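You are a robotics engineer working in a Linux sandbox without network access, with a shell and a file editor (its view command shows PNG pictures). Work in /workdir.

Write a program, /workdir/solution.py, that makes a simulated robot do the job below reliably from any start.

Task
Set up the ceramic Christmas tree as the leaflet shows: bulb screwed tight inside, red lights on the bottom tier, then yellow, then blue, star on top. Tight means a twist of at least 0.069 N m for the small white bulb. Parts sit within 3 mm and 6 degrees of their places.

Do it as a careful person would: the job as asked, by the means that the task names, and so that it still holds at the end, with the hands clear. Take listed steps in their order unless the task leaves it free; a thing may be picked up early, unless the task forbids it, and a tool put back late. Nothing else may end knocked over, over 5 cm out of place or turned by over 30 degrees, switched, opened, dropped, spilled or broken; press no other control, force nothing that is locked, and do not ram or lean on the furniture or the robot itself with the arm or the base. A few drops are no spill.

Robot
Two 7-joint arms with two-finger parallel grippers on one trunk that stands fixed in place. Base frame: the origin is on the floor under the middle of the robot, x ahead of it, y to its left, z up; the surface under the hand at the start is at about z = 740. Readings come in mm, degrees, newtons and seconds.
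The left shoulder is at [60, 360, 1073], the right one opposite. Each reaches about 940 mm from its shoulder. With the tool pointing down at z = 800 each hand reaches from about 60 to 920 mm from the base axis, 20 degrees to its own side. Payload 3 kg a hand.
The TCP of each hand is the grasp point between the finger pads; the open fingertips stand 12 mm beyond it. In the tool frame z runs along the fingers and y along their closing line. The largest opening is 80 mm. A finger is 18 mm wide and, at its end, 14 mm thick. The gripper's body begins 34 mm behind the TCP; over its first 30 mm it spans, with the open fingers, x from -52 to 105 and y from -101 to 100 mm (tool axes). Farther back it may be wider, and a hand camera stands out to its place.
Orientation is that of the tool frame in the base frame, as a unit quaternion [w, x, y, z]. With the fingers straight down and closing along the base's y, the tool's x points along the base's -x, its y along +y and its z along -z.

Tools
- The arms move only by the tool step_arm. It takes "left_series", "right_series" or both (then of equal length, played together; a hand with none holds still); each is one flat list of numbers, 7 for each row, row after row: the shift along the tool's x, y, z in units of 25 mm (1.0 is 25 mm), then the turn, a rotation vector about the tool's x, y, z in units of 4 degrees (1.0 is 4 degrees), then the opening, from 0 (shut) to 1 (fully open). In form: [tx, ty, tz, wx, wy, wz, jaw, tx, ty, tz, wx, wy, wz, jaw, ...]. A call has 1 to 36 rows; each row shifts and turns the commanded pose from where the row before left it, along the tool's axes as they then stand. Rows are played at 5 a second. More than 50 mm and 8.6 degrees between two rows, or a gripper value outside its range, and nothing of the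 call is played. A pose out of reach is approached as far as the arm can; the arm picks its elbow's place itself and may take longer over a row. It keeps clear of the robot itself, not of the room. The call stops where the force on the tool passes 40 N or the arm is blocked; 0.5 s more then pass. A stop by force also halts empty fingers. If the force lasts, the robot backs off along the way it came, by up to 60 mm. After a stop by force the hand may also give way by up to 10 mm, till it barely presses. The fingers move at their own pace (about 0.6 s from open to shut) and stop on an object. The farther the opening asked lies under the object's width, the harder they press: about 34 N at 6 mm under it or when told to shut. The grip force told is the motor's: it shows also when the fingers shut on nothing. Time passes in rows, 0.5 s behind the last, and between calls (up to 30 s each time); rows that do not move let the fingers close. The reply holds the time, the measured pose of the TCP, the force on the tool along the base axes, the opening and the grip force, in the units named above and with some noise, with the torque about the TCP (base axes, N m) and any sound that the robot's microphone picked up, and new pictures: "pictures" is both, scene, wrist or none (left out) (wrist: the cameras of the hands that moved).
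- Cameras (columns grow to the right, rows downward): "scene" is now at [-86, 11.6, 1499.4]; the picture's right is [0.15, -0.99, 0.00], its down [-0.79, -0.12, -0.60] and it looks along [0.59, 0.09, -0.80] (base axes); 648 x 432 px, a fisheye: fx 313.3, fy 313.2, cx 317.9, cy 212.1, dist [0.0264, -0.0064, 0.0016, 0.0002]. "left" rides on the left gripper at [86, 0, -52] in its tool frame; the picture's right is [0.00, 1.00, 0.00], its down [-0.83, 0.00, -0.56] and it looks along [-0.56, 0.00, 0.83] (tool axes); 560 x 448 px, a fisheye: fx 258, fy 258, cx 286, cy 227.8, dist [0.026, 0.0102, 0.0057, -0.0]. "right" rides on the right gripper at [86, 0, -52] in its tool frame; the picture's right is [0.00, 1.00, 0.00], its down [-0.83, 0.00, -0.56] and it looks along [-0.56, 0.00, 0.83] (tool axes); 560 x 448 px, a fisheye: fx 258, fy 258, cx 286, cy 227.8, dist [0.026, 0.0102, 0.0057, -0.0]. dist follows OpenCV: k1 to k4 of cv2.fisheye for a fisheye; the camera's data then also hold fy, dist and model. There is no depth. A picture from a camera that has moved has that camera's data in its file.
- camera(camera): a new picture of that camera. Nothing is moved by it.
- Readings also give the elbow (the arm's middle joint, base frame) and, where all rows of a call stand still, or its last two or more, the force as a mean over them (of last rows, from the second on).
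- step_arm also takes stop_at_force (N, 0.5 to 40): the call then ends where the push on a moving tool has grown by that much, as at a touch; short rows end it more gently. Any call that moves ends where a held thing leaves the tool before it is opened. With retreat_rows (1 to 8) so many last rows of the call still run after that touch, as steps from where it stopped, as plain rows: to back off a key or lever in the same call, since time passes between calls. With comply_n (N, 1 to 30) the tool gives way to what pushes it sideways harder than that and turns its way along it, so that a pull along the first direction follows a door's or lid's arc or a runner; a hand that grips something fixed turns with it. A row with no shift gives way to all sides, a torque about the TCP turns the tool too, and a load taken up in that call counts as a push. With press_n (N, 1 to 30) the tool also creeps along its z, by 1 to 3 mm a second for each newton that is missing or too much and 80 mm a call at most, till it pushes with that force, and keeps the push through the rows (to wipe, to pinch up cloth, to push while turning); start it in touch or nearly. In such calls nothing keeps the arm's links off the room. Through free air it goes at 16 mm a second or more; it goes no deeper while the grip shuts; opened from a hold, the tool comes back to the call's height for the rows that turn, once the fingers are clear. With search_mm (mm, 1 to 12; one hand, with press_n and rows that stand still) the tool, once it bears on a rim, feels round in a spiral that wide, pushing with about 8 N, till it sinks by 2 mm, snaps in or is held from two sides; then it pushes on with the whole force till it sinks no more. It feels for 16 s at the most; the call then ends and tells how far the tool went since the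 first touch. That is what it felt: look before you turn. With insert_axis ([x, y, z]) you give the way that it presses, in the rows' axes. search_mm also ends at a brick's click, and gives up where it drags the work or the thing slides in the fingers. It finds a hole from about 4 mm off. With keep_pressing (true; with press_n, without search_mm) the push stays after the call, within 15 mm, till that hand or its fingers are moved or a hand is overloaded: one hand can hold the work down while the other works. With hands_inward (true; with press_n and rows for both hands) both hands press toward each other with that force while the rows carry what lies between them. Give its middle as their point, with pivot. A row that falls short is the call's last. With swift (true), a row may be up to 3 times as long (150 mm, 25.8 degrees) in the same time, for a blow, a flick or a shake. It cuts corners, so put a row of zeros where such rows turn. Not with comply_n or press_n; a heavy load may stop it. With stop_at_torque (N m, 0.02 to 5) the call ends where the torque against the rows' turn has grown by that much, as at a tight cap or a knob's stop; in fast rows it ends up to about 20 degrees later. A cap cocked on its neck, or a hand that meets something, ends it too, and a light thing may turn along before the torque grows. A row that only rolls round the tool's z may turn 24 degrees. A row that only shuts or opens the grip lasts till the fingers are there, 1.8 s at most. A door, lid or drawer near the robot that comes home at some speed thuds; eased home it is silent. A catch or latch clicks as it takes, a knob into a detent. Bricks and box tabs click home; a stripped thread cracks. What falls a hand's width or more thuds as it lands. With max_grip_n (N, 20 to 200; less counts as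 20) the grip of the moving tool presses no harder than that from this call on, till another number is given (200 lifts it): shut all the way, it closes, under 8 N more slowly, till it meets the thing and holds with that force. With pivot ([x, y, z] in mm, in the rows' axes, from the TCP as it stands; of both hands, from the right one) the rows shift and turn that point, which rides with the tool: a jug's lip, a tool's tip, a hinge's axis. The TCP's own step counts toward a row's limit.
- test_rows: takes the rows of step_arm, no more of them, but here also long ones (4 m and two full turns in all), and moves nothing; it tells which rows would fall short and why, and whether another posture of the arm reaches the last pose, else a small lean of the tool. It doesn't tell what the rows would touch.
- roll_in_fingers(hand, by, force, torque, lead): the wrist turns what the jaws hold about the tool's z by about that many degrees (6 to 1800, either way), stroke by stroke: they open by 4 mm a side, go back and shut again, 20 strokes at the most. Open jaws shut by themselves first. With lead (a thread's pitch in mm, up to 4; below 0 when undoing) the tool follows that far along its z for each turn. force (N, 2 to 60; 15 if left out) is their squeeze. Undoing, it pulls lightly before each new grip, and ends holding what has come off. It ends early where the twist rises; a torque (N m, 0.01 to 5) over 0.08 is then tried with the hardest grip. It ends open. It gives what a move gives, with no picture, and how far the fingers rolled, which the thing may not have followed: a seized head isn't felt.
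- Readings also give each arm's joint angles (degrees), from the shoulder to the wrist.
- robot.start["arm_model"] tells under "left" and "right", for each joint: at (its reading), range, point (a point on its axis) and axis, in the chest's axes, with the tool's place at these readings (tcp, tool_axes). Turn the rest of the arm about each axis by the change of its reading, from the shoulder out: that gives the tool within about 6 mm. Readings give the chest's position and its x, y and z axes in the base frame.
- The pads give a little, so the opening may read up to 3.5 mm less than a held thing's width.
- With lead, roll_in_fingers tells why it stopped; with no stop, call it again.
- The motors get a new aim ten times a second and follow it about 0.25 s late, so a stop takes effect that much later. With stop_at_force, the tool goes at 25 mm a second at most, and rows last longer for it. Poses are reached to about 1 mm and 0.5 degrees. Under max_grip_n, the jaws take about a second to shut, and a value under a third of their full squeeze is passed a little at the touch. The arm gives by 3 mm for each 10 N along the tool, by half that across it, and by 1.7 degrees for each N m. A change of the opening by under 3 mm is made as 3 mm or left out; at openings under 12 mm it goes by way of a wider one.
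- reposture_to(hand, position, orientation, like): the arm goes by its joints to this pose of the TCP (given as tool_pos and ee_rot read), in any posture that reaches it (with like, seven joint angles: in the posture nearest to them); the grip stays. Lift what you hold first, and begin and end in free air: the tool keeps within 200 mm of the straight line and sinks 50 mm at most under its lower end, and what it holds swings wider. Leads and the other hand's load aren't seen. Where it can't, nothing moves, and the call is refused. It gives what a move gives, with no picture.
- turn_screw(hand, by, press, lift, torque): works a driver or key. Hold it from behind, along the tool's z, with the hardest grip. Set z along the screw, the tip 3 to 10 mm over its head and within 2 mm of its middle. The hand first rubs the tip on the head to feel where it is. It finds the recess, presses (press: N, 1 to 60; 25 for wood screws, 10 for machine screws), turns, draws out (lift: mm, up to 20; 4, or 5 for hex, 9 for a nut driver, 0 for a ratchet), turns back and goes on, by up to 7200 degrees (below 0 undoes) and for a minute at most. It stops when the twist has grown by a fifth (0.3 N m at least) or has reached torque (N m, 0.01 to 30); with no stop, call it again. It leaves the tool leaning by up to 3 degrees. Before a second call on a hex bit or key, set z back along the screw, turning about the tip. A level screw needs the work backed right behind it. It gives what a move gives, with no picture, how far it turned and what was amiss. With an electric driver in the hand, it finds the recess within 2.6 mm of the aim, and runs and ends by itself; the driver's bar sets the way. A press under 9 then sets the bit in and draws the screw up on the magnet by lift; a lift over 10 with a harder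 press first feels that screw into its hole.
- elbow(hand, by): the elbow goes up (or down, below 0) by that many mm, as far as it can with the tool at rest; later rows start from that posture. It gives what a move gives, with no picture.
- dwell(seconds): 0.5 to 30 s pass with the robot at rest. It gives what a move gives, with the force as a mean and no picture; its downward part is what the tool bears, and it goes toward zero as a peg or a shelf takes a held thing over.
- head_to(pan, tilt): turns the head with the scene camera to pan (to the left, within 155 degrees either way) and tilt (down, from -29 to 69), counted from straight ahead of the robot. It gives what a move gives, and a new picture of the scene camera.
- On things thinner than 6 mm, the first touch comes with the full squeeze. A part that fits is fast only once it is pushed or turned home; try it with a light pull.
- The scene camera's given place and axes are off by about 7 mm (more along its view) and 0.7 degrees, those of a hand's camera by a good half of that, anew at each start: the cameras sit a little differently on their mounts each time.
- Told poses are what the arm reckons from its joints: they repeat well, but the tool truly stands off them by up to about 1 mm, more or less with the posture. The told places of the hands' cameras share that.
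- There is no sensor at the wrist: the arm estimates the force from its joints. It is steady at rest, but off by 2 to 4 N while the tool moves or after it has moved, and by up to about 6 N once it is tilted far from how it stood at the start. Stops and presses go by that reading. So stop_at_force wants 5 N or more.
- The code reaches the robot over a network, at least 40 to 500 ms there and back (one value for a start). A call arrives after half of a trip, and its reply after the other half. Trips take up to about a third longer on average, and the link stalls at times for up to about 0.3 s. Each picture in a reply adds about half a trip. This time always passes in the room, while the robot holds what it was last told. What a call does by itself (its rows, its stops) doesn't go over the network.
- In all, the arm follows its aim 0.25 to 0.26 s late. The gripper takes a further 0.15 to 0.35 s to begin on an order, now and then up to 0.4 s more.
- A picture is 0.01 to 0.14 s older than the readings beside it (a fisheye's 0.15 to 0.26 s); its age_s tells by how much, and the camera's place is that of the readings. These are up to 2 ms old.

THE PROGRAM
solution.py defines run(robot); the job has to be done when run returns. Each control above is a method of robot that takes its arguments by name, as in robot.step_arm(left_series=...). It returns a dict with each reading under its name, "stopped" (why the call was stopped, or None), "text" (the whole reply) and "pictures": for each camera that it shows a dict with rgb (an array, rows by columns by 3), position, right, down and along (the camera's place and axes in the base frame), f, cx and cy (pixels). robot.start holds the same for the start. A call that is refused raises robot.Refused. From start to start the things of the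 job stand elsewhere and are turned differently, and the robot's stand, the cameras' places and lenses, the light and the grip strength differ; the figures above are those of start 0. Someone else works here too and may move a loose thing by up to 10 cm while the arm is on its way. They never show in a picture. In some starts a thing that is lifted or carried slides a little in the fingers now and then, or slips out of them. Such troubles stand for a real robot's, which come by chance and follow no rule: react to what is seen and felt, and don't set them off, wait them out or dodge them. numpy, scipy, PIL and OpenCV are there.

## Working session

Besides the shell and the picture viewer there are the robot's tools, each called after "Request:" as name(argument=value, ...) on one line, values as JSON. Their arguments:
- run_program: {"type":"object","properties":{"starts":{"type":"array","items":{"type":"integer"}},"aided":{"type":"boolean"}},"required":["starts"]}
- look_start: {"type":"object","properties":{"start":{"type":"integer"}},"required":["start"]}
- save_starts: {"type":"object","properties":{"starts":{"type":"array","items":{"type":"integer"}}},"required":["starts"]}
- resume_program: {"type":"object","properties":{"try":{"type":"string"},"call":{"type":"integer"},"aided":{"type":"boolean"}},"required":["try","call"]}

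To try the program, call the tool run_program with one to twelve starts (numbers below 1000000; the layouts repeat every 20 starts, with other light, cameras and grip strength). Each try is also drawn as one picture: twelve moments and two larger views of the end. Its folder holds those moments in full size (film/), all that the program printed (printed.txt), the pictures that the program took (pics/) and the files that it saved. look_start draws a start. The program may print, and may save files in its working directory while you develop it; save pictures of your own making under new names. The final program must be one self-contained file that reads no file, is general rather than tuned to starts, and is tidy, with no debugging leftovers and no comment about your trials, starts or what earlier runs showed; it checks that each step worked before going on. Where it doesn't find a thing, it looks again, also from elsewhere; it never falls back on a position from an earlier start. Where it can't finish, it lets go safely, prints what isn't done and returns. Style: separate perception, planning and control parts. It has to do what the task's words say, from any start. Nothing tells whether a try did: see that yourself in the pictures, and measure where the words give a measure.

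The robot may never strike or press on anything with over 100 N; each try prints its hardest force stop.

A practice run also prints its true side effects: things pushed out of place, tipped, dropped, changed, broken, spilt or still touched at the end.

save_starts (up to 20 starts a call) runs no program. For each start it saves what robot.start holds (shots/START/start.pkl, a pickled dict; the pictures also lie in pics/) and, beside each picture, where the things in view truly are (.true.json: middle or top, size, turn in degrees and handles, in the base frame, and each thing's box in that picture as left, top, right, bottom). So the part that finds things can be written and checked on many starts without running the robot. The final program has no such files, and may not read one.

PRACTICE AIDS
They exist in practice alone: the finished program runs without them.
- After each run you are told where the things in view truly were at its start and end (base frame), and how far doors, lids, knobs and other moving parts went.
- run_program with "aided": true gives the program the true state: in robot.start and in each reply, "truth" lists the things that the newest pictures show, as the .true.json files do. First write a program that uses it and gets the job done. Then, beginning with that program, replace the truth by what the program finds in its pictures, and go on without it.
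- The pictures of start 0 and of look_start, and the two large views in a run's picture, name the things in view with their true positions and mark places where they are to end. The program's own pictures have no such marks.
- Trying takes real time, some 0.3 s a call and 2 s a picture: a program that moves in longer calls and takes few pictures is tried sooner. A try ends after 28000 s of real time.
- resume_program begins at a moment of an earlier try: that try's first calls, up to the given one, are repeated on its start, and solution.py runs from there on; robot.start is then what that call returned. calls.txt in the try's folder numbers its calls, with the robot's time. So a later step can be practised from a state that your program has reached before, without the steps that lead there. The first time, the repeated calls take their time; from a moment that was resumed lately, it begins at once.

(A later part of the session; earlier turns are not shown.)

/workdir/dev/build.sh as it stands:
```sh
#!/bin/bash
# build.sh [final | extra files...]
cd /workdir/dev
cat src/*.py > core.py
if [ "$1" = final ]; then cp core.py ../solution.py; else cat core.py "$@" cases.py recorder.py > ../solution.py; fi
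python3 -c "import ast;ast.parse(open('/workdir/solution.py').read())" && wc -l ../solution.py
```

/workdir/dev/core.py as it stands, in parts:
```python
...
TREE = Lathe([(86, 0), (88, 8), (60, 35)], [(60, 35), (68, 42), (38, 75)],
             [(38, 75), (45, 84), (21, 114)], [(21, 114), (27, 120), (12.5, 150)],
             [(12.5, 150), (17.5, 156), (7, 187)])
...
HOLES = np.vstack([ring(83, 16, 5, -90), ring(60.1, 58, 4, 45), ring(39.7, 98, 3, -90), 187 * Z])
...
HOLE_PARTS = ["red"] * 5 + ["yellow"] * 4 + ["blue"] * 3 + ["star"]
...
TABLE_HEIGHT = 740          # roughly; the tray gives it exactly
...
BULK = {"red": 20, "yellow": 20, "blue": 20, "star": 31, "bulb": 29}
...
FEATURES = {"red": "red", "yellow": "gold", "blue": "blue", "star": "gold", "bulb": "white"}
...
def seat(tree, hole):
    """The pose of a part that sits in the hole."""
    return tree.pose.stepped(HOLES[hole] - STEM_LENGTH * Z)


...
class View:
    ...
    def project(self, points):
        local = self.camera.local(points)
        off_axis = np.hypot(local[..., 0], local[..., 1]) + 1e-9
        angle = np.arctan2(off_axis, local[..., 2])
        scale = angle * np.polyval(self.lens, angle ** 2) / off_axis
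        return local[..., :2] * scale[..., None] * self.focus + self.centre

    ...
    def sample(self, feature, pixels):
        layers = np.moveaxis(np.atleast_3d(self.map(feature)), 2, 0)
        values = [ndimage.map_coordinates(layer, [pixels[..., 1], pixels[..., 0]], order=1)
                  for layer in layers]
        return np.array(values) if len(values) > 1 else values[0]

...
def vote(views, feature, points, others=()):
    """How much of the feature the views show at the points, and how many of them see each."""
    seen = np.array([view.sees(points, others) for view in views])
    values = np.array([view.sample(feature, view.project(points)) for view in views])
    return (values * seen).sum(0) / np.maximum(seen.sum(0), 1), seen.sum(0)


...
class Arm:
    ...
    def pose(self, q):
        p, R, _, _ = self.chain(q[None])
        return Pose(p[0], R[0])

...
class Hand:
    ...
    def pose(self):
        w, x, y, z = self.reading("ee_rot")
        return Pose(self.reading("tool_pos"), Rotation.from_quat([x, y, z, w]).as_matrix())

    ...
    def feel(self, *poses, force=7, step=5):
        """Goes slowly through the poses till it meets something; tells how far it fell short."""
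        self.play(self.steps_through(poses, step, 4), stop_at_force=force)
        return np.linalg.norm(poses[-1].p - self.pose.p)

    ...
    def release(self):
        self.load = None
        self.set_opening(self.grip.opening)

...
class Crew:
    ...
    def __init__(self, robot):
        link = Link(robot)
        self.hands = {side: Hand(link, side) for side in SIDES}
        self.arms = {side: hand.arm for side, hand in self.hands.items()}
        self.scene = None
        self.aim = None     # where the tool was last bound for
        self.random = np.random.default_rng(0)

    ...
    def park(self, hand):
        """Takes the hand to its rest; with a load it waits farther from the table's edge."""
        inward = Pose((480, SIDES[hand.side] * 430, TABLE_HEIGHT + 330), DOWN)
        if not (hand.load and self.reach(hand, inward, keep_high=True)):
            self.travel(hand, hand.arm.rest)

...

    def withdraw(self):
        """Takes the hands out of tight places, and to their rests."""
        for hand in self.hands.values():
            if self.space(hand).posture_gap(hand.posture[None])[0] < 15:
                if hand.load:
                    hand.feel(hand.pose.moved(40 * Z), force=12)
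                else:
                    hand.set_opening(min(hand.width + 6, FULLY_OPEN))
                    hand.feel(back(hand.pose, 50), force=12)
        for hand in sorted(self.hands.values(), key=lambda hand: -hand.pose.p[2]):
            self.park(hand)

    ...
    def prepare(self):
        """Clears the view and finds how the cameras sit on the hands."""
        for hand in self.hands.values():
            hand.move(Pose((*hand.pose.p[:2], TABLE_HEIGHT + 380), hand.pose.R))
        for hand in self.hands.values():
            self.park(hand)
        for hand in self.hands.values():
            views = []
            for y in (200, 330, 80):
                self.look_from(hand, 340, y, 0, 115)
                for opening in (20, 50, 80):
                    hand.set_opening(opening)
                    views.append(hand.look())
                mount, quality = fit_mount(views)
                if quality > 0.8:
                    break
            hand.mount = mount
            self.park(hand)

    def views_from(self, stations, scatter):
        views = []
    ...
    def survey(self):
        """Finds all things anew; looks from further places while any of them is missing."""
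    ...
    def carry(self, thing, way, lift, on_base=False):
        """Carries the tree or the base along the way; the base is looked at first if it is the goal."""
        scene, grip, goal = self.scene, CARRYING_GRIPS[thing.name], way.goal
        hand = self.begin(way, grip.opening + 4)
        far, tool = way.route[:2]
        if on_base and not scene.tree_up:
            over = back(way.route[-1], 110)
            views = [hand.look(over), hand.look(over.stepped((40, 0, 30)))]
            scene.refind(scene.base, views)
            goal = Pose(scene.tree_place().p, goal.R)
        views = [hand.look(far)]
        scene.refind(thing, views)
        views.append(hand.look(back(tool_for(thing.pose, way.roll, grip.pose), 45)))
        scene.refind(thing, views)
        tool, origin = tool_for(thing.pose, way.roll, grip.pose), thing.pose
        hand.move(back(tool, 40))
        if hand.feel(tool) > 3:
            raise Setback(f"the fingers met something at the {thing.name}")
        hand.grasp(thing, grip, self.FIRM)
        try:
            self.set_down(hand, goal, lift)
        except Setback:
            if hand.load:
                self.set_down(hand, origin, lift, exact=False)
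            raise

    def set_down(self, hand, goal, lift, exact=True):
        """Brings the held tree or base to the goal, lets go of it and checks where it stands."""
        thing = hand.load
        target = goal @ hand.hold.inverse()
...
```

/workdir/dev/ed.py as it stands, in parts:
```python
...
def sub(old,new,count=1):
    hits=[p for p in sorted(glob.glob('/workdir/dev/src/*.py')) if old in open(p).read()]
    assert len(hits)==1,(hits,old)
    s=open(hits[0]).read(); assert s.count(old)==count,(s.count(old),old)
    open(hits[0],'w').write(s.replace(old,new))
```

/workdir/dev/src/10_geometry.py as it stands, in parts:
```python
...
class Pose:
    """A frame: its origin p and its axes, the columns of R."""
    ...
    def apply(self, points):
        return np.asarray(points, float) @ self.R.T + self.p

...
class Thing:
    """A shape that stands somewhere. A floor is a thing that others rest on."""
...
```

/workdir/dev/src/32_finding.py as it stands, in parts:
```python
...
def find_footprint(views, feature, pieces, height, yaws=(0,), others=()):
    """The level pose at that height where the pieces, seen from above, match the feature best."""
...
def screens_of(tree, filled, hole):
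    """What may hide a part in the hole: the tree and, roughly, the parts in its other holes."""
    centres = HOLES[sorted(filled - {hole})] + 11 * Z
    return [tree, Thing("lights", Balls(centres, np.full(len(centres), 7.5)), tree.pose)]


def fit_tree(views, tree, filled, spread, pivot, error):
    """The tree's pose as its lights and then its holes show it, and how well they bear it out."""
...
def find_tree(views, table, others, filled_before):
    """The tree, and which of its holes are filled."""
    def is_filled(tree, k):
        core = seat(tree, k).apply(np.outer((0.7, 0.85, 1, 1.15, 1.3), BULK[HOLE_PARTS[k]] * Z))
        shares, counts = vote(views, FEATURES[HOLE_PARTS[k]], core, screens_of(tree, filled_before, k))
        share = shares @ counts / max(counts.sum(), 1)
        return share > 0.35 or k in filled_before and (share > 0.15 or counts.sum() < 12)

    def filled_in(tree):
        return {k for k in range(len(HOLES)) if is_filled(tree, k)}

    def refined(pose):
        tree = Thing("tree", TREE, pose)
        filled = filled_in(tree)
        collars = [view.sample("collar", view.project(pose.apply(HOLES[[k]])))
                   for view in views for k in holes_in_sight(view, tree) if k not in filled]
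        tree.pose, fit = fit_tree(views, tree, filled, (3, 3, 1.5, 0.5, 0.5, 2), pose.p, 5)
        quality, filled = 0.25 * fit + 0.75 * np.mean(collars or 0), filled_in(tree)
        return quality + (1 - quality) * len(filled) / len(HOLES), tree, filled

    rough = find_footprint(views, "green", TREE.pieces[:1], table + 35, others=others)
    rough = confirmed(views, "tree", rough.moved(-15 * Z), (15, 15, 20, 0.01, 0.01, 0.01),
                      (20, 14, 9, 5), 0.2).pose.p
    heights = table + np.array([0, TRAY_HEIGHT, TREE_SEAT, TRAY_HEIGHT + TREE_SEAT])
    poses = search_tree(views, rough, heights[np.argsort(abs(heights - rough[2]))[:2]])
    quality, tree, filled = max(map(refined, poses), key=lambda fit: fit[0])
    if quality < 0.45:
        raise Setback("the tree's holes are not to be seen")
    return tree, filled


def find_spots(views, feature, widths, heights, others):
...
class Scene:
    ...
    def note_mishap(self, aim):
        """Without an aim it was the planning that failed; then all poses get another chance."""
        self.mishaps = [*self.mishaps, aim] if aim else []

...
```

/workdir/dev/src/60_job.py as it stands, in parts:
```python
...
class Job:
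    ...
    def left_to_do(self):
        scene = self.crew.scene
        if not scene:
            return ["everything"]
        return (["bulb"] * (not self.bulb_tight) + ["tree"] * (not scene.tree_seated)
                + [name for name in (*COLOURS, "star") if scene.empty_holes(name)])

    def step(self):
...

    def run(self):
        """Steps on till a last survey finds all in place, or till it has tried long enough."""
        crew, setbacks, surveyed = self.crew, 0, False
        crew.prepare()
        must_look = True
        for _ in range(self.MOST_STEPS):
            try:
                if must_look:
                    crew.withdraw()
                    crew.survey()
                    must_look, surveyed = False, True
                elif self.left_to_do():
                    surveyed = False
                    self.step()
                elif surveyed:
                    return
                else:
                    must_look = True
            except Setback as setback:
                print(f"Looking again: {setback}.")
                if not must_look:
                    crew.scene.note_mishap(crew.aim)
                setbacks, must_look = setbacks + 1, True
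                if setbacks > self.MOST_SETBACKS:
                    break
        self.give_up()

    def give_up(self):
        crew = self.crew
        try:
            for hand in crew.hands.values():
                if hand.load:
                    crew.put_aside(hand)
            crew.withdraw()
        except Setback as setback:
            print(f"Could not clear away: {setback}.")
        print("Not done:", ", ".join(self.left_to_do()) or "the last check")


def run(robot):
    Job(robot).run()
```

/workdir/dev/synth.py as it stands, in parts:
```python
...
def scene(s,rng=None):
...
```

```bash
cd /workdir/dev; export OMP_NUM_THREADS=1 OPENBLAS_NUM_THREADS=1; (python3 t_late2.py 0 > o1.txt 2>&1 &); python3 t_late2.py 037_start36 037_start28 037_start30 > o2.txt 2>&1; cat o2.txt; cat src/40_planning.py
```

```text
037_start36 | 283 d0.6 z0.1 r0.1 t0.0  | 941 d0.8 z0.5 r-1.4 t0.2 +[12] | 966 d1.1 z0.2 r-1.5 t0.4  | 992 d1.2 z-0.2 r-1.4 t0.1 +[12] | 1016 d0.3 z-0.0 r0.1 t0.3  | 1042 d0.3 z-0.1 r0.1 t0.2 +[7] | 1064 d0.6 z0.3 r-0.2 t0.1  | 1088 d0.5 z0.6 r-0.2 t0.1  | 1113 d0.4 z0.1 r-0.1 t0.1  | 1137 d0.8 z-1.2 r143.9 t0.6  -[6] | 1163 d0.4 z-0.3 r0.0 t0.3 +[7]
037_start28 | 748 d1.8 z-0.6 r0.3 t0.3  | 1006 d1.5 z-0.2 r0.4 t0.2  | 1050 d0.3 z-0.2 r-0.0 t0.2  | 1161 d0.2 z-0.1 r-0.0 t0.4 +[12]
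037_start30 | 516 d0.8 z0.7 r-0.4 t0.1  | 722 d1.7 z2.2 r-0.2 t0.3  | 828 d1.4 z1.2 r-0.5 t0.3  | 1154 d0.8 z1.2 r-0.8 t0.3  | 1283 d2.1 z0.9 r-0.3 t0.4  | 1350 d0.4 z-0.7 r0.0 t0.3 +[12]
# ======================================================================================
# Planning: postures, clearances, paths and grips
# ======================================================================================

SIDES = {"left": 1, "right": -1}
OTHER_SIDE = {"left": "right", "right": "left"}


class Arm:
    """The kinematics of one arm, for many postures at once."""

    NEUTRAL = np.array([10, 10, 5, 110, 0, 70, -45.0])
    PULL = np.array([120, 120, 90, 200, 110, 200, 300.0])
    COMFORT = np.array([(-120, 120), (-70, 70), (-120, 120), (50, 150), (-120, 120), (35, 150),
                        (-185, 95.0)])
    SEEDS = np.array([NEUTRAL, (50, 30, -40, 100, 50, 70, 0), (-30, 30, 50, 100, -50, 70, 0)])
    RADII = np.array([55, 55, 60, 55, 55, 80, 80, 80, 90, 80.0])

    def __init__(self, start, side):
        model = start["arm_model"][side]
        chest = Pose(start["chest position"], np.transpose(start["chest axes"]))
        self.zero = np.array(model["at"], float)
        self.limits = np.array(model["range"], float) + (6, -6)
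        self.limits[3, 0], self.limits[5, 0] = 30, 16    # neither stretched nor a straight wrist
        self.points = chest.apply(model["point"])
        self.axes = unit(np.array(model["axis"]) @ chest.R.T)
        self.cross = np.array([np.cross(np.eye(3), axis) for axis in self.axes])
        self.tool = chest @ Pose(model["tcp"],
                                 Rotation.from_matrix(np.transpose(model["tool_axes"])).as_matrix())
        self.rest = self.solve(np.array([(330, SIDES[side] * 520, 1150)]), DOWN[None])[0][0]

    def chain(self, q):
        """The tool's places and orientations, and the joints' points and axes."""
        a = np.radians(q - self.zero)[..., None, None]
        turns = np.eye(3) + np.sin(a) * self.cross + (1 - np.cos(a)) * (self.cross @ self.cross)
        R, shift = np.tile(np.eye(3), (len(q), 1, 1)), np.zeros((len(q), 3))
        points, axes = np.empty((len(q), 7, 3)), np.empty((len(q), 7, 3))
        for i in range(7):
            points[:, i], axes[:, i] = R @ self.points[i] + shift, R @ self.axes[i]
            R = R @ turns[:, i]
            shift = points[:, i] - R @ self.points[i]
        return R @ self.tool.p + shift, R @ self.tool.R, points, axes

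    def pose(self, q):
        p, R, _, _ = self.chain(q[None])
        return Pose(p[0], R[0])

    def within_limits(self, q):
        return np.clip(q, *self.limits.T)

    def balls(self, q):
        """The middles of balls that cover the wrist, the forearm and the upper arm."""
        p, R, points, axes = self.chain(q)
        shoulder, elbow, wrist = points[:, 1], points[:, 3], points[:, 5]
        return np.stack([p - 180 * R[..., 2], p - 230 * R[..., 2], wrist,
                         wrist - 55 * axes[:, 5], wrist + 55 * axes[:, 5],
                         *[wrist + t * (elbow - wrist) for t in (0.3, 0.5, 0.75, 1)],
                         (shoulder + elbow) / 2], 1)

    def strain(self, q):
        """How awkward the postures are, and the slope of that."""
        over = (q - np.clip(q, *self.COMFORT.T)) / 15
        off = (q - self.NEUTRAL) / self.PULL
        return (over ** 2 + off ** 2).sum(1), 2 * over / 15 + 2 * off / self.PULL

    def settle(self, p, R, q, steps, easing):
        """Moves postures onto the poses; gives them with their strain, infinite if they fail."""
        q, middle = q.copy(), self.limits[6].mean()
        for step in range(steps + 1):
            at, facing, points, axes = self.chain(q)
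            error = np.hstack([(p - at) / 300,
                               Rotation.from_matrix(R @ facing.swapaxes(1, 2)).as_rotvec()])
            if step == steps:
                break
            J = np.concatenate([np.cross(axes, at[:, None] - points) / 300, axes], 2)
            ease = np.clip(-self.strain(q)[1] * easing * (step < steps - 4), -0.15, 0.15)
            rest = error - np.einsum("nij,ni->nj", J, ease)
            weights = np.linalg.solve(J.swapaxes(1, 2) @ J + 0.002 * np.eye(6), rest[..., None])
            change = ease + (J @ weights)[..., 0]
            q += np.degrees(change / np.maximum(1, np.abs(change).max(1, keepdims=True) / 0.5))
            q[:, 6] = (q[:, 6] - middle + 180) % 360 - 180 + middle
            q[:, :6] = np.clip(q[:, :6], *self.limits[:6].T)
        reached = (np.abs(error).max(1) < 0.003) & (np.abs(q[:, 6] - middle)
                                                    < self.limits[6, 1] - middle)
        return q, np.where(reached, self.strain(q)[0], np.inf)

    def swivel(self, start, goal, step):
        """Postures in small steps from one to the other, all with the tool where the goal has it."""
        q = np.linspace(start, goal, 2 + int(np.abs(goal - start).max() / step))[1:]
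        p, R, _, _ = self.chain(np.tile(goal, (len(q), 1)))
        q, strain = self.settle(p, R, q, 10, 0.0)
        return q[np.isfinite(strain)]

    def solve(self, p, R):
        """The least awkward posture for each pose."""
        count, seeds = len(p), len(self.SEEDS)
        q, strain = self.settle(np.repeat(p, seeds, 0), np.repeat(R, seeds, 0),
                                np.tile(self.SEEDS, (count, 1)), 30, 3.0)
        best = np.arange(count) * seeds + strain.reshape(count, seeds).argmin(1)
        return q[best], strain[best]


class Space:
    """The room as one hand finds it: obstacles, its opening, and what it carries."""

    BODY = np.vstack([block.surface(14) for block in HAND_BLOCKS])
    BODY_MARGIN, ARM_MARGIN, FAR = 3, 8, 30

    def __init__(self, arm, things, opening, load=None):
        self.arm, self.things = arm, things
        blocks = finger_blocks(opening)
        fingers = [b.surface(4) for b in blocks[:2]] + [b.surface(8) for b in blocks[2:]]
        near = np.vstack(fingers + ([load.points()] if load else []))
        self.cloud = np.vstack([near, self.BODY])
        self.margins = np.r_[np.zeros(len(near)), np.full(len(self.BODY), self.BODY_MARGIN)]

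    def gaps(self, points, margins):
        """For each set of points, its least gap to the obstacles and that to the floors."""
        flat, margins = points.reshape(-1, 3), np.tile(margins, len(points))
        reach = margins.max() + self.FAR
        gaps = np.full((2, len(flat)), float(self.FAR))
        low, high = flat.min(0) - reach, flat.max(0) + reach
        for thing in self.things:
            corners = thing.points()
            first, last = corners.min(0), corners.max(0)
            if (first > high).any() or (last < low).any():
                continue
            near = np.flatnonzero(flat[:, 2] < last[2] + reach)
            for i in (0, 1):
                near = near[(flat[near, i] > first[i] - reach) & (flat[near, i] < last[i] + reach)]
            if len(near):
                row = gaps[int(thing.floor)]
                row[near] = np.minimum(row[near], thing.distance(flat[near]) - margins[near])
        return gaps.reshape(2, len(points), -1).min(2)

    def hand_gaps(self, p, R):
        return self.gaps(self.cloud @ R.swapaxes(1, 2) + p[:, None], self.margins)

    def arm_gap(self, q):
        return self.gaps(self.arm.balls(q), self.arm.RADII + self.ARM_MARGIN).min(0)

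    def posture_gap(self, q):
        return np.minimum(self.hand_gaps(*self.arm.chain(q)[:2]).min(0), self.arm_gap(q))

    def rate(self, routes, least=1.0, ample=6.0):
        """Rates routes, which are lists of tool poses of one length, passed in straight lines.

        Gives a score for each (minus infinity if it can't be done) and its first posture.
        """
        p = np.array([[pose.p for pose in route] for route in routes])
        R = np.array([[pose.R for pose in route] for route in routes])
        gap, strain = np.full(len(routes), float(ample)), np.zeros(len(routes))
        q, first = np.zeros((2, len(routes), 7))
        for k in reversed(range(p.shape[1])):
            live = np.flatnonzero(gap >= least)
            if len(live):
                to_things, to_floors = self.hand_gaps(p[live, k], R[live, k])
                gap[live] = np.minimum(gap[live], np.where(to_floors > 0.3, to_things, -np.inf))
        # The postures are followed from the last pose back to the first, and then forth again.
        live, last = np.flatnonzero(gap >= least), p.shape[1] - 1
        for step in range(2 * last + 1):
            k = abs(last - step)
            if not len(live):
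                break
            if step == 0:
                found, cost = self.arm.solve(p[live, k], R[live, k])
            else:
                found, cost = self.arm.settle(p[live, k], R[live, k], q[live], 8, 0.0)
                cost[np.abs(found - q[live]).max(1) > 100] = np.inf
            cost[self.arm_gap(found) < 0] = np.inf
            q[live], strain[live] = found, np.maximum(strain[live], cost)
            if k == 0:
                first = q.copy()
            live = live[np.isfinite(cost)]
        return np.where(gap >= least, gap - ample - strain, -np.inf), first

    def detours(self, start, goal):
        """Ever longer lists of postures to pass between the two."""
        def raised(q, height):
            pose = self.arm.pose(q)
            p = np.array([[*pose.p[:2], max(height, pose.p[2] + 10)]])
            return self.arm.within_limits(self.arm.settle(p, pose.R[None], q[None], 12, 0.0)[0][0])

        yield []
        lowest = min(self.arm.pose(q).p[2] for q in (start, goal))
        heights = lowest + np.array([50, 100, 170, 250, 330])
        for height in heights:
            first, last = raised(start, height), raised(goal, height)
            yield from ([first], [last], [first, last])
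        random = np.random.default_rng(0)
        while True:
            first, last = (raised(q, random.choice(heights)) for q in (start, goal))
            yield [first, self.arm.within_limits((first + last) / 2 + random.normal(0, 25, 7)), last]

    def transit(self, start, goal):
        """Postures that lead from one to the other by straight moves of the joints.

        The way is to be no tighter than its ends and, if possible, wider away from them.
        """
        def clear(first, last):
            q = np.linspace(first, last, 2 + int(np.abs(last - first).max() / 3))
            away = np.linalg.norm(self.arm.chain(q)[0][:, None] - places, axis=2)
            wanted = np.minimum(ample, (gaps + widening * away).min(1)) - 2
            return (self.posture_gap(q) >= wanted).all()

        ends = np.array([start, goal])
        places, gaps = self.arm.chain(ends)[0], self.posture_gap(ends)
        for widening, ample, count in ((0.1, 20, 40), (0, 20, 100), (0, 8, 160)):
            for way in itertools.islice(self.detours(start, goal), count):
                if all(clear(*leg) for leg in itertools.pairwise([start, *way, goal])):
                    return [*way, goal]
        raise Setback("there is no free way for the arm")


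def arm_as_things(arm, q, pose, opening):
    """An arm with its mount and its hand, as obstacles for the other one."""
    mount = Balls(arm.points[1] - np.outer((0, 100, 200), Z), np.full(3, 125))
    return [Thing("arm", mount, Pose()), Thing("arm", Balls(arm.balls(q[None])[0], arm.RADII), Pose()),
            *hand_as_things(pose, opening)]
```

```bash
cd /workdir/dev; cat devlog.py opt.py cases.py recorder.py; python3 -m pyflakes --version; awk 'length>100{print FILENAME": "FNR": "length}' src/*.py
```

```text
# ---- development only: log
import functools, time as _time
_LOG = open("log.txt", "w"); _STATE = {"n": 0, "t": 0, "truth": []}
def _log(*a): print("%4d %5.0f" % (_STATE["n"], _STATE["t"]), *a, file=_LOG, flush=True)
def _f(x, d=1): return "(" + ",".join("%.*f" % (d, v) for v in np.ravel(x)) + ")"
def _near(name, p):
    key = {"tree": "ceramic", "base": "base"}.get(name, name)
    c = [t for t in _STATE["truth"] if key in t["name"]]
    if not c: return ""
    t = min(c, key=lambda t: np.linalg.norm(p - t["centre"]))
    return " err%s tt%d" % (_f(p - t["centre"]), t["tilt"])
def _wrap(owner, name, before=None, after=None):
    f = getattr(owner, name) if not isinstance(owner, dict) else owner[name]
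    @functools.wraps(f)
    def g(*a, **k):
        m = before(*a, **k) if before else None
        r = f(*a, **k)
        if after: after(r, m, *a, **k)
        return r
    owner.__setitem__(name, g) if isinstance(owner, dict) else setattr(owner, name, g)
def _count(r, m, s, tool, **k):
    _STATE["n"] += 1; _STATE["t"] = r.get("time", 0)
    if r.get("truth") and r.get("pictures"): _STATE["truth"] = r["truth"]
    if r["stopped"] and "as much as was asked" not in r["stopped"]: _log("   stopped:", r["stopped"][:150])
    if tool == "roll_in_fingers": _log("   roll", r.get("fingers rolled"), r.get("strokes"))
_wrap(Link, "call", after=_count)
_G = globals(); _Q = []
for _n in ("fit_thing", "fit_tree", "fit_hold", "identify"):
    _wrap(_G, _n, after=lambda r, m, *a, **k: _Q.append(r[1]))
_wrap(_G, "fit_mount", after=lambda r, m, *a: _log("mount", _f(np.r_[CAMERA_MOUNT.step_to(r[0])], 2), "q%.2f" % r[1]))
_gi = lambda n, g: (GRIPS[n] + SPARE_GRIPS[n] + ROUGH_GRIPS[n]).index(g)
_wrap(Crew, "take", before=lambda s, p, g: _log("TAKE", p.goal.name, p.side, "g%d" % _gi(p.goal.name, g), _f(p.goal.middle, 0), "t%.0f" % p.goal.pose.tilt, "s%.1f" % p.score))
_wrap(Crew, "insert", before=lambda s, h: _log(" INSERT"))
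_wrap(Crew, "put_aside", before=lambda s, h: _log(" ASIDE"))
_wrap(Crew, "screw_bulb", before=lambda s: _log("SCREW"))
_wrap(Crew, "measure_hold", before=lambda s, h: (_log(" STATION"), h.hold)[1], after=lambda r, m, s, h: _log("   hold change", _f(np.r_[m.step_to(h.hold)]), "q%.2f" % max(_Q[-6:])))
_wrap(Crew, "carry", before=lambda s, t, w, lift, on_base=False: _log("CARRY", t.name, w.side, _f(t.pose.p, 0), _f(w.goal.p, 0), "turn%.0f" % t.pose.step_to(w.goal)[1][2]))
_wrap(Crew, "survey", before=lambda s: _log("SURVEY"), after=lambda r, m, s: _log("   tray", _f(s.scene.tray.pose.p), "tree", _f(s.scene.tree.pose.p), "base", _f(s.scene.base.pose.p), "loose", len(s.scene.loose), "filled", len(s.scene.filled)))
def _chg(tag):
    return dict(before=lambda s, t, v: t.pose, after=lambda r, m, s, t, v: _log("   " + tag, t.name, "d" + _f(t.pose.p - m.p), "t%.1f" % t.pose.tilt, "q%.2f" % _Q[-1] + _near(t.name, t.middle)))
for _n in ("confirm", "refind", "refine"): _wrap(Scene, _n, **_chg(_n))
_wrap(Scene, "accept", after=lambda r, m, s, n, k, v: _log("   accepted", k, "q%.2f" % _Q[-1]))
_wrap(_G, "follow_hold", after=lambda r, m, v, n, hold, *a: _log("   follow", _f(r[0].p - hold.p), "q%.2f" % r[1]))
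_wrap(_G, "tree_in_hand", after=lambda r, m, v, f, hold: _log("   tree in hand", _f(np.r_[hold.step_to(r)]), "q%.2f" % _Q[-1]))
_wrap(Hand, "feel", before=lambda s, *p, **k: s.reading("contact_force"), after=lambda r, m, s, *p, **k: _log("   feel short", _f(s.pose.p - p[-1].p), "dF" + _f(s.reading("contact_force") - m)))
_wrap(Hand, "grasp", after=lambda r, m, s, t, g, f: _log("   grasp w%.1f" % s.width, "off" + _f(s.hold.apply(g.height * Z) - g.pose.apply(g.height * Z)), "a%.1f" % angle_between(s.hold.axis, g.pose.axis)))
_wrap(Setback, "__init__", before=lambda s, m: _log("!! " + m, "q%.2f" % _Q[-1] if _Q else ""))

# ---- state snapshots, for resuming
import pickle as _pk, json as _json
def _pp(p): return (p.p.tolist(), p.R.tolist())
def _snap(job):
    c = job.crew; s = c.scene
    if not s: return
    d = dict(tray=_pp(s.tray.pose), leaflet=_pp(s.leaflet.pose), tree=_pp(s.tree.pose), base=_pp(s.base.pose),
             loose=[(t.name, _pp(t.pose)) for t in s.loose], filled=sorted(int(k) for k in s.filled), bulb_in=s.bulb_in, held=s.held,
             job={k: v for k, v in vars(job).items() if isinstance(v, (bool, int, float))},
             hands={k: dict(mount=_pp(h.mount), opening=float(h.opening), load=h.load and (h.load.name, _pp(h.load.pose), _gi(h.load.name, h.grip), _pp(h.hold))) for k, h in c.hands.items()})
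    with open("states.jsonl", "a") as f: f.write(_json.dumps([_STATE["n"], d]) + "\n")
def _scene_from(d):
    s = Scene.__new__(Scene)
    for n in ("tray", "leaflet", "tree", "base"): setattr(s, n, Thing(n, SHAPES[n], Pose(*d[n])))
    s.tray.floor = True
    s.table = Thing("table", TABLE, s.tray.pose.stepped(-TRAY_HEIGHT * Z), floor=True)
    s.racks = [Thing("rack", rack, s.tray.pose) for rack in RACKS]
    s.loose = [Thing(n, SHAPES[n], Pose(*p)) for n, p in d["loose"]]
    s.mishaps = []; s.filled, s.bulb_in, s.held = set(d["filled"]), d["bulb_in"], d["held"]
    return s
_wrap(Job, "step", before=_snap)
def _resume(run, n, survey=False):
    d = [d for k, d in map(_json.loads, open(f"/workdir/runs/{run}/states.jsonl")) if k == n][-1]
    model = _pk.load(open(f"/workdir/runs/{run}/record.pkl", "rb"))["arm_model"]
    init = Job.__init__
    def new(job, robot):
        robot.start.setdefault("arm_model", model)
        init(job, robot); c = job.crew; _STATE["n"] = n
        c.scene = _scene_from(d); vars(job).update(d["job"])
        for k, h in c.hands.items():
            e = d["hands"][k]; h.mount, h.opening = Pose(*e["mount"]), e["opening"]
            if e["load"]:
                name, p, g, hold = e["load"]
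                h.load, h.grip, h.hold = Thing(name, SHAPES[name], Pose(*p)), (GRIPS[name] + SPARE_GRIPS[name] + ROUGH_GRIPS[name])[g], Pose(*hold)
        c.prepare = lambda: None
        if not survey:
            c.withdraw = lambda: vars(c).pop("withdraw"); c.survey = lambda: vars(c).pop("survey")
    Job.__init__ = new
Job.MOST_SETBACKS = 6

# ---- development only: notes the perception calls
def _note_cases(G, count, path):
    import pickle, functools
    f = open(path, "wb")
    pp = lambda p: (p.p.copy(), p.R.copy())
    vv = lambda views: [(v.call, v.opening) for v in views]
    def wrap(owner, name, describe):
        g = owner[name] if isinstance(owner, dict) else getattr(owner, name)
        @functools.wraps(g)
        def h(*a, **k):
            pickle.dump(dict(describe(*a, **k), kind=name, n=count()), f); f.flush()
            return g(*a, **k)
        owner.__setitem__(name, h) if isinstance(owner, dict) else setattr(owner, name, h)
    look = G["Hand"].look
    def tagged(*a, **k):
        v = look(*a, **k); v.call = count(); return v
    G["Hand"].look = tagged
    state = lambda s: dict(filled=set(s.filled), tree=pp(s.tree.pose), base=pp(s.base.pose), bulb_in=s.bulb_in)
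    for k in ("confirm", "refind", "refine"):
        wrap(G["Scene"], k, lambda s, t, views: dict(state(s), name=t.name, views=vv(views), prior=pp(t.pose)))
    wrap(G["Scene"], "accept", lambda s, name, hole, views: dict(state(s), name=name, hole=hole, views=vv(views)))
    wrap(G, "follow_hold", lambda views, name, hold, height, others=(): dict(name=name, views=vv(views), prior=pp(hold), height=height, hole=[pp(o.pose) for o in others]))
    wrap(G, "search_hold", lambda holders, name, hold, height: dict(name=name, views=vv(holders), prior=pp(hold), height=height))


# ---- development only: records every call
import pickle, sys, time, traceback
_run = run; _N = [0]
def _pack(reply):
    r = dict(reply)
    r["pictures"] = {k: dict(p, rgb=cv2.imencode(".png", np.ascontiguousarray(p["rgb"]))[1]) for k, p in (reply.get("pictures") or {}).items()}
    return r
class _Recorder:
    def __init__(s, robot):
        s._r, s.start, s.Refused = robot, robot.start, robot.Refused
        s._f = open("record.pkl", "wb"); pickle.dump(_pack(robot.start), s._f); s._n = 0
    def __getattr__(s, tool):
        def call(**k):
            _N[0] += 1; stack = []; f = sys._getframe(1)
            while f and len(stack) < 12: stack.append(f.f_code.co_name); f = f.f_back
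            try: reply = getattr(s._r, tool)(**k)
            except s._r.Refused as e:
                pickle.dump((tool, k, str(e), stack), s._f); s._f.flush(); raise
            pickle.dump((tool, k, _pack(reply), stack), s._f); s._f.flush()
            return reply
        return call
def run(robot):
    t = time.time(); c = time.process_time()
    try: _run(_Recorder(robot))
    except Exception: print(traceback.format_exc()[-1500:])
    print("real %.0f s, cpu %.0f s" % (time.time() - t, time.process_time() - c))
_note_cases(globals(), lambda: _N[0], "cases.pkl")
src/30_perception.py: 219: 101
src/32_finding.py: 39: 101
src/32_finding.py: 140: 103
src/32_finding.py: 235: 105
src/32_finding.py: 304: 103
src/32_finding.py: 362: 107
src/32_finding.py: 387: 101
src/32_finding.py: 398: 102
src/32_finding.py: 428: 101
src/32_finding.py: 479: 102
src/32_finding.py: 485: 102
src/40_planning.py: 88: 101
src/40_planning.py: 193: 101
src/40_planning.py: 218: 103
src/42_grips.py: 21: 101
src/42_grips.py: 41: 102
src/42_grips.py: 60: 101
src/42_grips.py: 146: 102
src/42_grips.py: 160: 102
src/42_grips.py: 244: 104
src/42_grips.py: 256: 103
src/50_control.py: 86: 101
src/50_control.py: 89: 101
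src/55_skills.py: 282: 104
src/55_skills.py: 327: 104
python3.13: No module named pyflakes
```

```bash
cd /workdir/dev; export OMP_NUM_THREADS=1 OPENBLAS_NUM_THREADS=1; cat o1.txt; python3 - <<'E'
from ed import sub
s=open('src/32_finding.py').read()
a=s.index('    def is_filled(tree, k):'); b=s.index('    rough = find_footprint(views, "green"')
new='''    def filled_in(tree):
        """The holes that are seen to be filled, and with them those that surely still are."""
        seen, kept = set(), set()
        for k, part in enumerate(HOLE_PARTS):
            core = seat(tree, k).apply(np.outer((0.7, 0.85, 1, 1.15, 1.3), BULK[part] * Z))
            shares, counts = vote(views, FEATURES[part], core, screens_of(tree, filled_before, k))
            share = shares @ counts / max(counts.sum(), 1)
            if share > 0.35:
                seen.add(k)
            elif k in filled_before and (share > 0.15 or counts.sum() < 12):
                kept.add(k)
        return seen, seen | kept

    def refined(pose):
        tree = Thing("tree", TREE, pose)
        _, filled = filled_in(tree)
        collars = [view.sample("collar", view.project(pose.apply(HOLES[[k]])))
                   for view in views for k in holes_in_sight(view, tree) if k not in filled]
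        tree.pose, fit = fit_tree(views, tree, filled, (3, 3, 1.5, 0.5, 0.5, 2), pose.p, 5)
        quality, (seen, filled) = 0.25 * fit + 0.75 * np.mean(collars or 0), filled_in(tree)
        return quality + (1 - quality) * len(seen) / len(HOLES), tree, filled

'''
open('src/32_finding.py','w').write(s[:a]+new+s[b:])

# sturdier give-up paths
sub('''        try:
            self.set_down(hand, goal, lift)
        except Setback:
            if hand.load:
                self.set_down(hand, origin, lift, exact=False)
            raise
''','''        try:
            self.set_down(hand, goal, lift)
        except Setback:
            if hand.load:
                self.set_down(hand, origin, lift, exact=False)
            raise
        finally:
            self.let_down(hand)
''')
sub('''    def withdraw(self):''','''    def let_down(self, hand):
        """The last resort: lowers what is still held till it rests on something, and lets go."""
        if hand.load:
            hand.feel(Pose((*hand.pose.p[:2], TABLE_HEIGHT), hand.pose.R))
            hand.release()

    def withdraw(self):''')
sub('''        self.scene = None
        self.aim = None     # where''','''        self.scene, self.prepared = None, False
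        self.aim = None     # where''')
sub('''            hand.mount = mount
            self.park(hand)
''','''            hand.mount = mount
            self.park(hand)
        self.prepared = True
''')
s=open('src/60_job.py').read()
a=s.index('    def run(self):'); b=s.index('def run(robot):')
new='''    def run(self):
        """Steps on till a last survey finds all in place, or till it has tried long enough."""
        crew, setbacks, surveyed, must_look = self.crew, 0, False, True
        for _ in range(self.MOST_STEPS):
            try:
                if not crew.prepared:
                    crew.prepare()
                elif must_look:
                    crew.withdraw()
                    crew.survey()
                    must_look, surveyed = False, True
                elif self.left_to_do():
                    surveyed = False
                    self.step()
                elif surveyed:
                    return
                else:
                    must_look = True
            except Setback as setback:
                print(f"Looking again: {setback}.")
                if not must_look:
                    crew.scene.note_mishap(crew.aim)
                setbacks, must_look = setbacks + 1, True
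                if setbacks > self.MOST_SETBACKS:
                    break
        self.give_up()

    def give_up(self):
        """Puts down what is held, takes the hands away and tells what is left."""
        crew = self.crew
        for put_down, hand in itertools.product((crew.put_aside, crew.let_down), crew.hands.values()):
            if hand.load:
                with contextlib.suppress(Setback):
                    put_down(hand)
        with contextlib.suppress(Setback):
            crew.withdraw()
        print("Not done:", ", ".join(self.left_to_do()) or "the last check")


'''
open('src/60_job.py','w').write(s[:a]+new+s[b:])
E
sed -i 's/c.prepare = lambda: None/c.prepared = True/' devlog.py
./build.sh devlog.py opt.py; (python3 t_late2.py 0 > o1.txt 2>&1 &); python3 t_late2.py 037_start36 037_start28 037_start30 > o2.txt 2>&1; cat o2.txt;  python3 t_late2.py 1 > o2.txt 2>&1; cat o1.txt o2.txt
```

```text
031_start41 | 561 d0.7 z0.5 r-0.3 t0.1 +[12]
032_start43 | 554 d1.4 z-0.1 r0.0 t0.6 +[12]
032_start49 | 685 d1.1 z-0.6 r0.2 t0.1 +[12]
032_start56 | 145 d1.7 z0.3 r0.0 t0.2  | 583 d1.2 z0.4 r0.4 t0.2 +[12]
033_start44 | 560 d1.3 z-0.7 r-0.5 t0.4 +[12]
033_start48 | 592 d1.1 z-1.0 r-0.6 t0.4 +[12]
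033_start53 | 98 d54.4 z-0.6 r-0.9 t0.2  | 545 d1.3 z-0.2 r0.1 t0.4 +[12]
033_start59 | 537 d1.0 z-0.4 r0.2 t0.2 +[12]
033_start62 | 221 d0.8 z0.4 r0.2 t0.1  | 739 d1.7 z0.4 r0.9 t0.3 +[12]
033_start90 | 566 d1.9 z-0.4 r0.1 t0.5  | 617 d0.9 z-1.2 r0.3 t0.4 +[12]
034_start100 | 557 d1.5 z0.1 r0.3 t0.4 +[12]
034_start105 | 531 d1.5 z-0.4 r-0.2 t0.5 +[12]
034_start109 | 655 d0.6 z-0.2 r0.3 t0.2 +[12]
034_start112 | 620 d0.8 z0.5 r0.1 t0.1  | 687 d0.8 z-0.6 r-1.1 t0.2 +[12]
034_start114 | 566 d0.5 z1.1 r0.7 t0.4 +[12]
034_start116 | 117 d1.0 z-0.6 r0.2 t0.2  | 410 d0.6 z-0.5 r0.7 t0.1  | 586 d1.8 z-0.5 r-0.1 t0.6  | 610 d0.1 z0.8 r-0.1 t0.3  | 857 d2.1 z-0.4 r0.1 t0.4 +[12]
2447 ../solution.py
037_start36 | 283 d0.6 z0.1 r0.1 t0.0  | 941 d0.8 z0.5 r-1.4 t0.2 +[12] | 966 d1.1 z0.2 r-1.5 t0.4  | 992 d1.2 z-0.2 r-1.4 t0.1 +[12] | 1016 d0.3 z-0.0 r0.1 t0.3  | 1042 d0.3 z-0.1 r0.1 t0.2 +[7] | 1064 d0.6 z0.3 r-0.2 t0.1  | 1088 d0.5 z0.6 r-0.2 t0.1  | 1113 d0.4 z0.1 r-0.1 t0.1  | 1137 d0.8 z-1.2 r143.9 t0.6  -[6] | 1163 d0.4 z-0.3 r0.0 t0.3 +[7]
037_start28 | 748 d1.8 z-0.6 r0.3 t0.3  | 1006 d1.5 z-0.2 r0.4 t0.2  | 1050 d0.3 z-0.2 r-0.0 t0.2  | 1161 d0.2 z-0.1 r-0.0 t0.4 +[12]
037_start30 | 516 d0.8 z0.7 r-0.4 t0.1  | 722 d1.7 z2.2 r-0.2 t0.3  | 828 d1.4 z1.2 r-0.5 t0.3  | 1154 d0.8 z1.2 r-0.8 t0.3  | 1283 d2.1 z0.9 r-0.3 t0.4  | 1350 d0.4 z-0.7 r0.0 t0.3 +[12]
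031_start41 | 561 d0.7 z0.5 r-0.3 t0.1 +[12]
032_start43 | 554 d1.4 z-0.1 r0.0 t0.6 +[12]
032_start49 | 685 d1.1 z-0.6 r0.2 t0.1 +[12]
032_start56 | 145 d1.7 z0.3 r0.0 t0.2  | 583 d1.2 z0.4 r0.4 t0.2 +[12]
033_start44 | 560 d1.3 z-0.7 r-0.5 t0.4 +[12]
033_start48 | 592 d1.1 z-1.0 r-0.6 t0.4 +[12]
033_start53 | 98 d54.4 z-0.6 r-0.9 t0.2  | 545 d1.3 z-0.2 r0.1 t0.4 +[12]
033_start59 | 537 d1.0 z-0.4 r0.2 t0.2 +[12]
033_start62 | 221 d0.8 z0.4 r0.2 t0.1  | 739 d1.7 z0.4 r0.9 t0.3 +[12]
033_start90 | 566 d1.9 z-0.4 r0.1 t0.5  | 617 d0.9 z-1.2 r0.3 t0.4 +[12]
034_start100 | 557 d1.5 z0.1 r0.3 t0.4 +[12]
034_start105 | 531 d1.5 z-0.4 r-0.2 t0.5 +[12]
034_start109 | 655 d0.6 z-0.2 r0.3 t0.2 +[12]
034_start112 | 620 d0.8 z0.5 r0.1 t0.1  | 687 d0.8 z-0.6 r-1.1 t0.2 +[12]
034_start114 | 566 d0.5 z1.1 r0.7 t0.4 +[12]
034_start116 | 117 d1.0 z-0.6 r0.2 t0.2  | 410 d0.6 z-0.5 r0.7 t0.1  | 586 d1.8 z-0.5 r-0.1 t0.6  | 610 d0.1 z0.8 r-0.1 t0.3  | 857 d2.1 z-0.4 r0.1 t0.4 +[12]
031_start78 | 554 d1.3 z-0.4 r-0.2 t0.4 +[12]
032_start45 | 121 d90.6 z0.3 r0.0 t0.2  | 501 d0.9 z-0.8 r0.1 t0.2 +[12]
032_start52 | 654 d0.7 z0.3 r-0.1 t0.1 +[12]
032_start70 | 347 d1.7 z-0.7 r-0.6 t0.4  | 371 d0.3 z0.3 r0.0 t0.4  | 550 d1.2 z-0.4 r-0.5 t0.5  | 701 d1.5 z0.2 r-0.2 t0.3 +[12] | 726 d1.3 z0.0 r-0.1 t0.2 +[12]
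033_start47 | 452 d0.9 z0.1 r-0.0 t0.2 +[12]
033_start51 | 548 d1.1 z-0.7 r-0.1 t0.3 +[12]
033_start54 | 229 d0.5 z-0.0 r-0.0 t0.1  | 741 d0.7 z0.6 r-0.2 t0.3 +[12]
033_start61 | 247 d0.7 z-0.1 r0.3 t0.1  | 624 d0.3 z-0.9 r0.1 t0.3 +[12]
033_start77 | 568 d1.1 z-0.7 r-0.3 t0.3 +[12]
033_start98 | 184 d76.7 z0.4 r-0.4 t0.3  | 652 d0.8 z0.6 r-0.3 t0.4 +[12]
034_start103 | 623 d2.3 z-0.4 r-0.0 t0.4 +[12]
034_start106 | 553 d0.8 z0.0 r-0.3 t0.2 +[12]
034_start110 | 598 d1.1 z0.5 r-0.3 t0.1 +[12] | 623 d1.6 z-0.7 r-0.5 t0.2 +[12] | 668 d3.5 z-4.5 r-1.0 t0.2 +[12] | 693 d3.4 z-5.4 r-1.2 t0.1 +[12]
034_start113 | 569 d1.5 z-0.8 r-0.2 t0.4 +[12]
034_start115 | 571 d0.6 z-0.6 r0.5 t0.3 +[12]
034_start121 | 436 d1.4 z-0.7 r-0.1 t0.1  | 799 d1.5 z-0.6 r0.1 t0.1 +[12]
```

```bash
cd /workdir/dev; awk 'length>100{print FILENAME":"FNR":"$0}' src/*.py; python3 - <<'E'
import ast,re,collections
s=open('/workdir/dev/core.py').read(); t=ast.parse(s)
words=collections.Counter(re.findall(r'[A-Za-z_]\w*',s))
for n in ast.walk(t):
    if isinstance(n,(ast.FunctionDef,ast.ClassDef)) and words[n.name]<2 and not n.name.startswith('__'): print('unused',n.name)
    if isinstance(n,ast.Name) and isinstance(n.ctx,ast.Store) and words[n.id]<2: print('unused var',n.id,n.lineno)
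for f in ast.walk(t):
    if isinstance(f,ast.FunctionDef):
        st={n.id for n in ast.walk(f) if isinstance(n,ast.Name) and isinstance(n.ctx,ast.Store)}|{a.arg for a in f.args.args}
        ld={n.id for n in ast.walk(f) if isinstance(n,ast.Name) and isinstance(n.ctx,ast.Load)}
        u=st-ld-{'_','self','cls'}
        if u: print(f.name,u)
E
grep -n -i -E 'trial|start [0-9]|debug|earlier run|TODO|open\(|pickle|imwrite' core.py
```

```text
src/30_perception.py:219:    """The pose, shifted by x[:3] and turned by x[3:6] about the pivot, in the outer frame's axes."""
src/32_finding.py:39:    return confirmed(views, "tray", pose.moved(-12 * Z), (5, 5, 5, 0.01, 0.01, 1), (8, 5, 3, 2), 0.4)
src/32_finding.py:239:                yield likeliest(range(arm, arm + 72, 12), [tilt], [90], [height], *[range(-6, 7, 3)] * 2)
src/32_finding.py:308:        guesses = [adjusted(hold, np.array([dx, 0, dz, 0, flip + angle, 0]), contact) for dx, dz, angle
src/32_finding.py:366:            if name == "star" and quality < max(0.55, self.identify(open_views, "yellow", spot)[1] - 0.08):
src/32_finding.py:391:        """Takes a thing to stand level, that high over the floor, if it nearly does; tells if so."""
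src/32_finding.py:402:            return fit_tree(views, thing, self.filled, (3, 3, rise, sway, sway, 1.5), thing.pose.p, 5)
src/32_finding.py:432:        if quality < 0.5 or np.linalg.norm(Thing(name, part.shape, pose).middle - part.middle) > 4.5:
src/32_finding.py:483:        parts = [Thing(HOLE_PARTS[k], SHAPES[HOLE_PARTS[k]], seat(self.tree, k)) for k in self.filled]
src/32_finding.py:489:        things = [self.table, self.tray, *self.racks, self.leaflet, self.base, self.tree, *self.loose]
src/40_planning.py:88:        """Postures in small steps from one to the other, all with the tool where the goal has it."""
src/40_planning.py:193:            yield [first, self.arm.within_limits((first + last) / 2 + random.normal(0, 25, 7)), last]
src/40_planning.py:218:    return [Thing("arm", mount, Pose()), Thing("arm", Balls(arm.balls(q[None])[0], arm.RADII), Pose()),
src/42_grips.py:21:        hold = adjusted(hold, np.r_[-contact[1] * Y, np.degrees(np.cross(hold.axis, axis))], contact)
src/42_grips.py:41:            (90, 0), (90, 4), (90, -4), (90, 6.5), (90, -6.5), (75, 0), (105, 0), (60, 0), (120, 0))):
src/42_grips.py:60:               "star": [lying_grip("star", slant, 40, 39, roll=90) for slant in (90, 65, 115, -115)]}
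src/42_grips.py:146:        steps = (np.linalg.norm(tool.step_to(pose), axis=1) / (25, 35) for pose in self.scene.mishaps)
src/42_grips.py:160:                if tool.axis[2] < -0.62 and not (near and np.linalg.norm(near.step_to(tool)[1]) > 25)]
src/42_grips.py:244:        """A way to put a part down: standing or lying as its pose tells, or else just as it is held."""
src/42_grips.py:256:        """A way to a spot where, if possible, either hand can take the part with the plainest grip."""
src/50_control.py:86:        reply = self.play(self.steps_through(poses, step, turn_step) + self.pause(settle), **options)
src/50_control.py:89:        if "out of reach" in reply["text"] and np.linalg.norm(poses[-1].p - self.pose.p) > tolerance:
src/55_skills.py:289:        """Carries the tree or the base along the way; the base is looked at first if it is the goal."""
src/55_skills.py:336:        self.scene.refind(thing, [hand.look(back(target, distance), step=12) for distance in (45, 110)])
src/60_job.py:135:        for put_down, hand in itertools.product((crew.put_aside, crew.let_down), crew.hands.values()):
unused var SOCKET_HEIGHT 249
```

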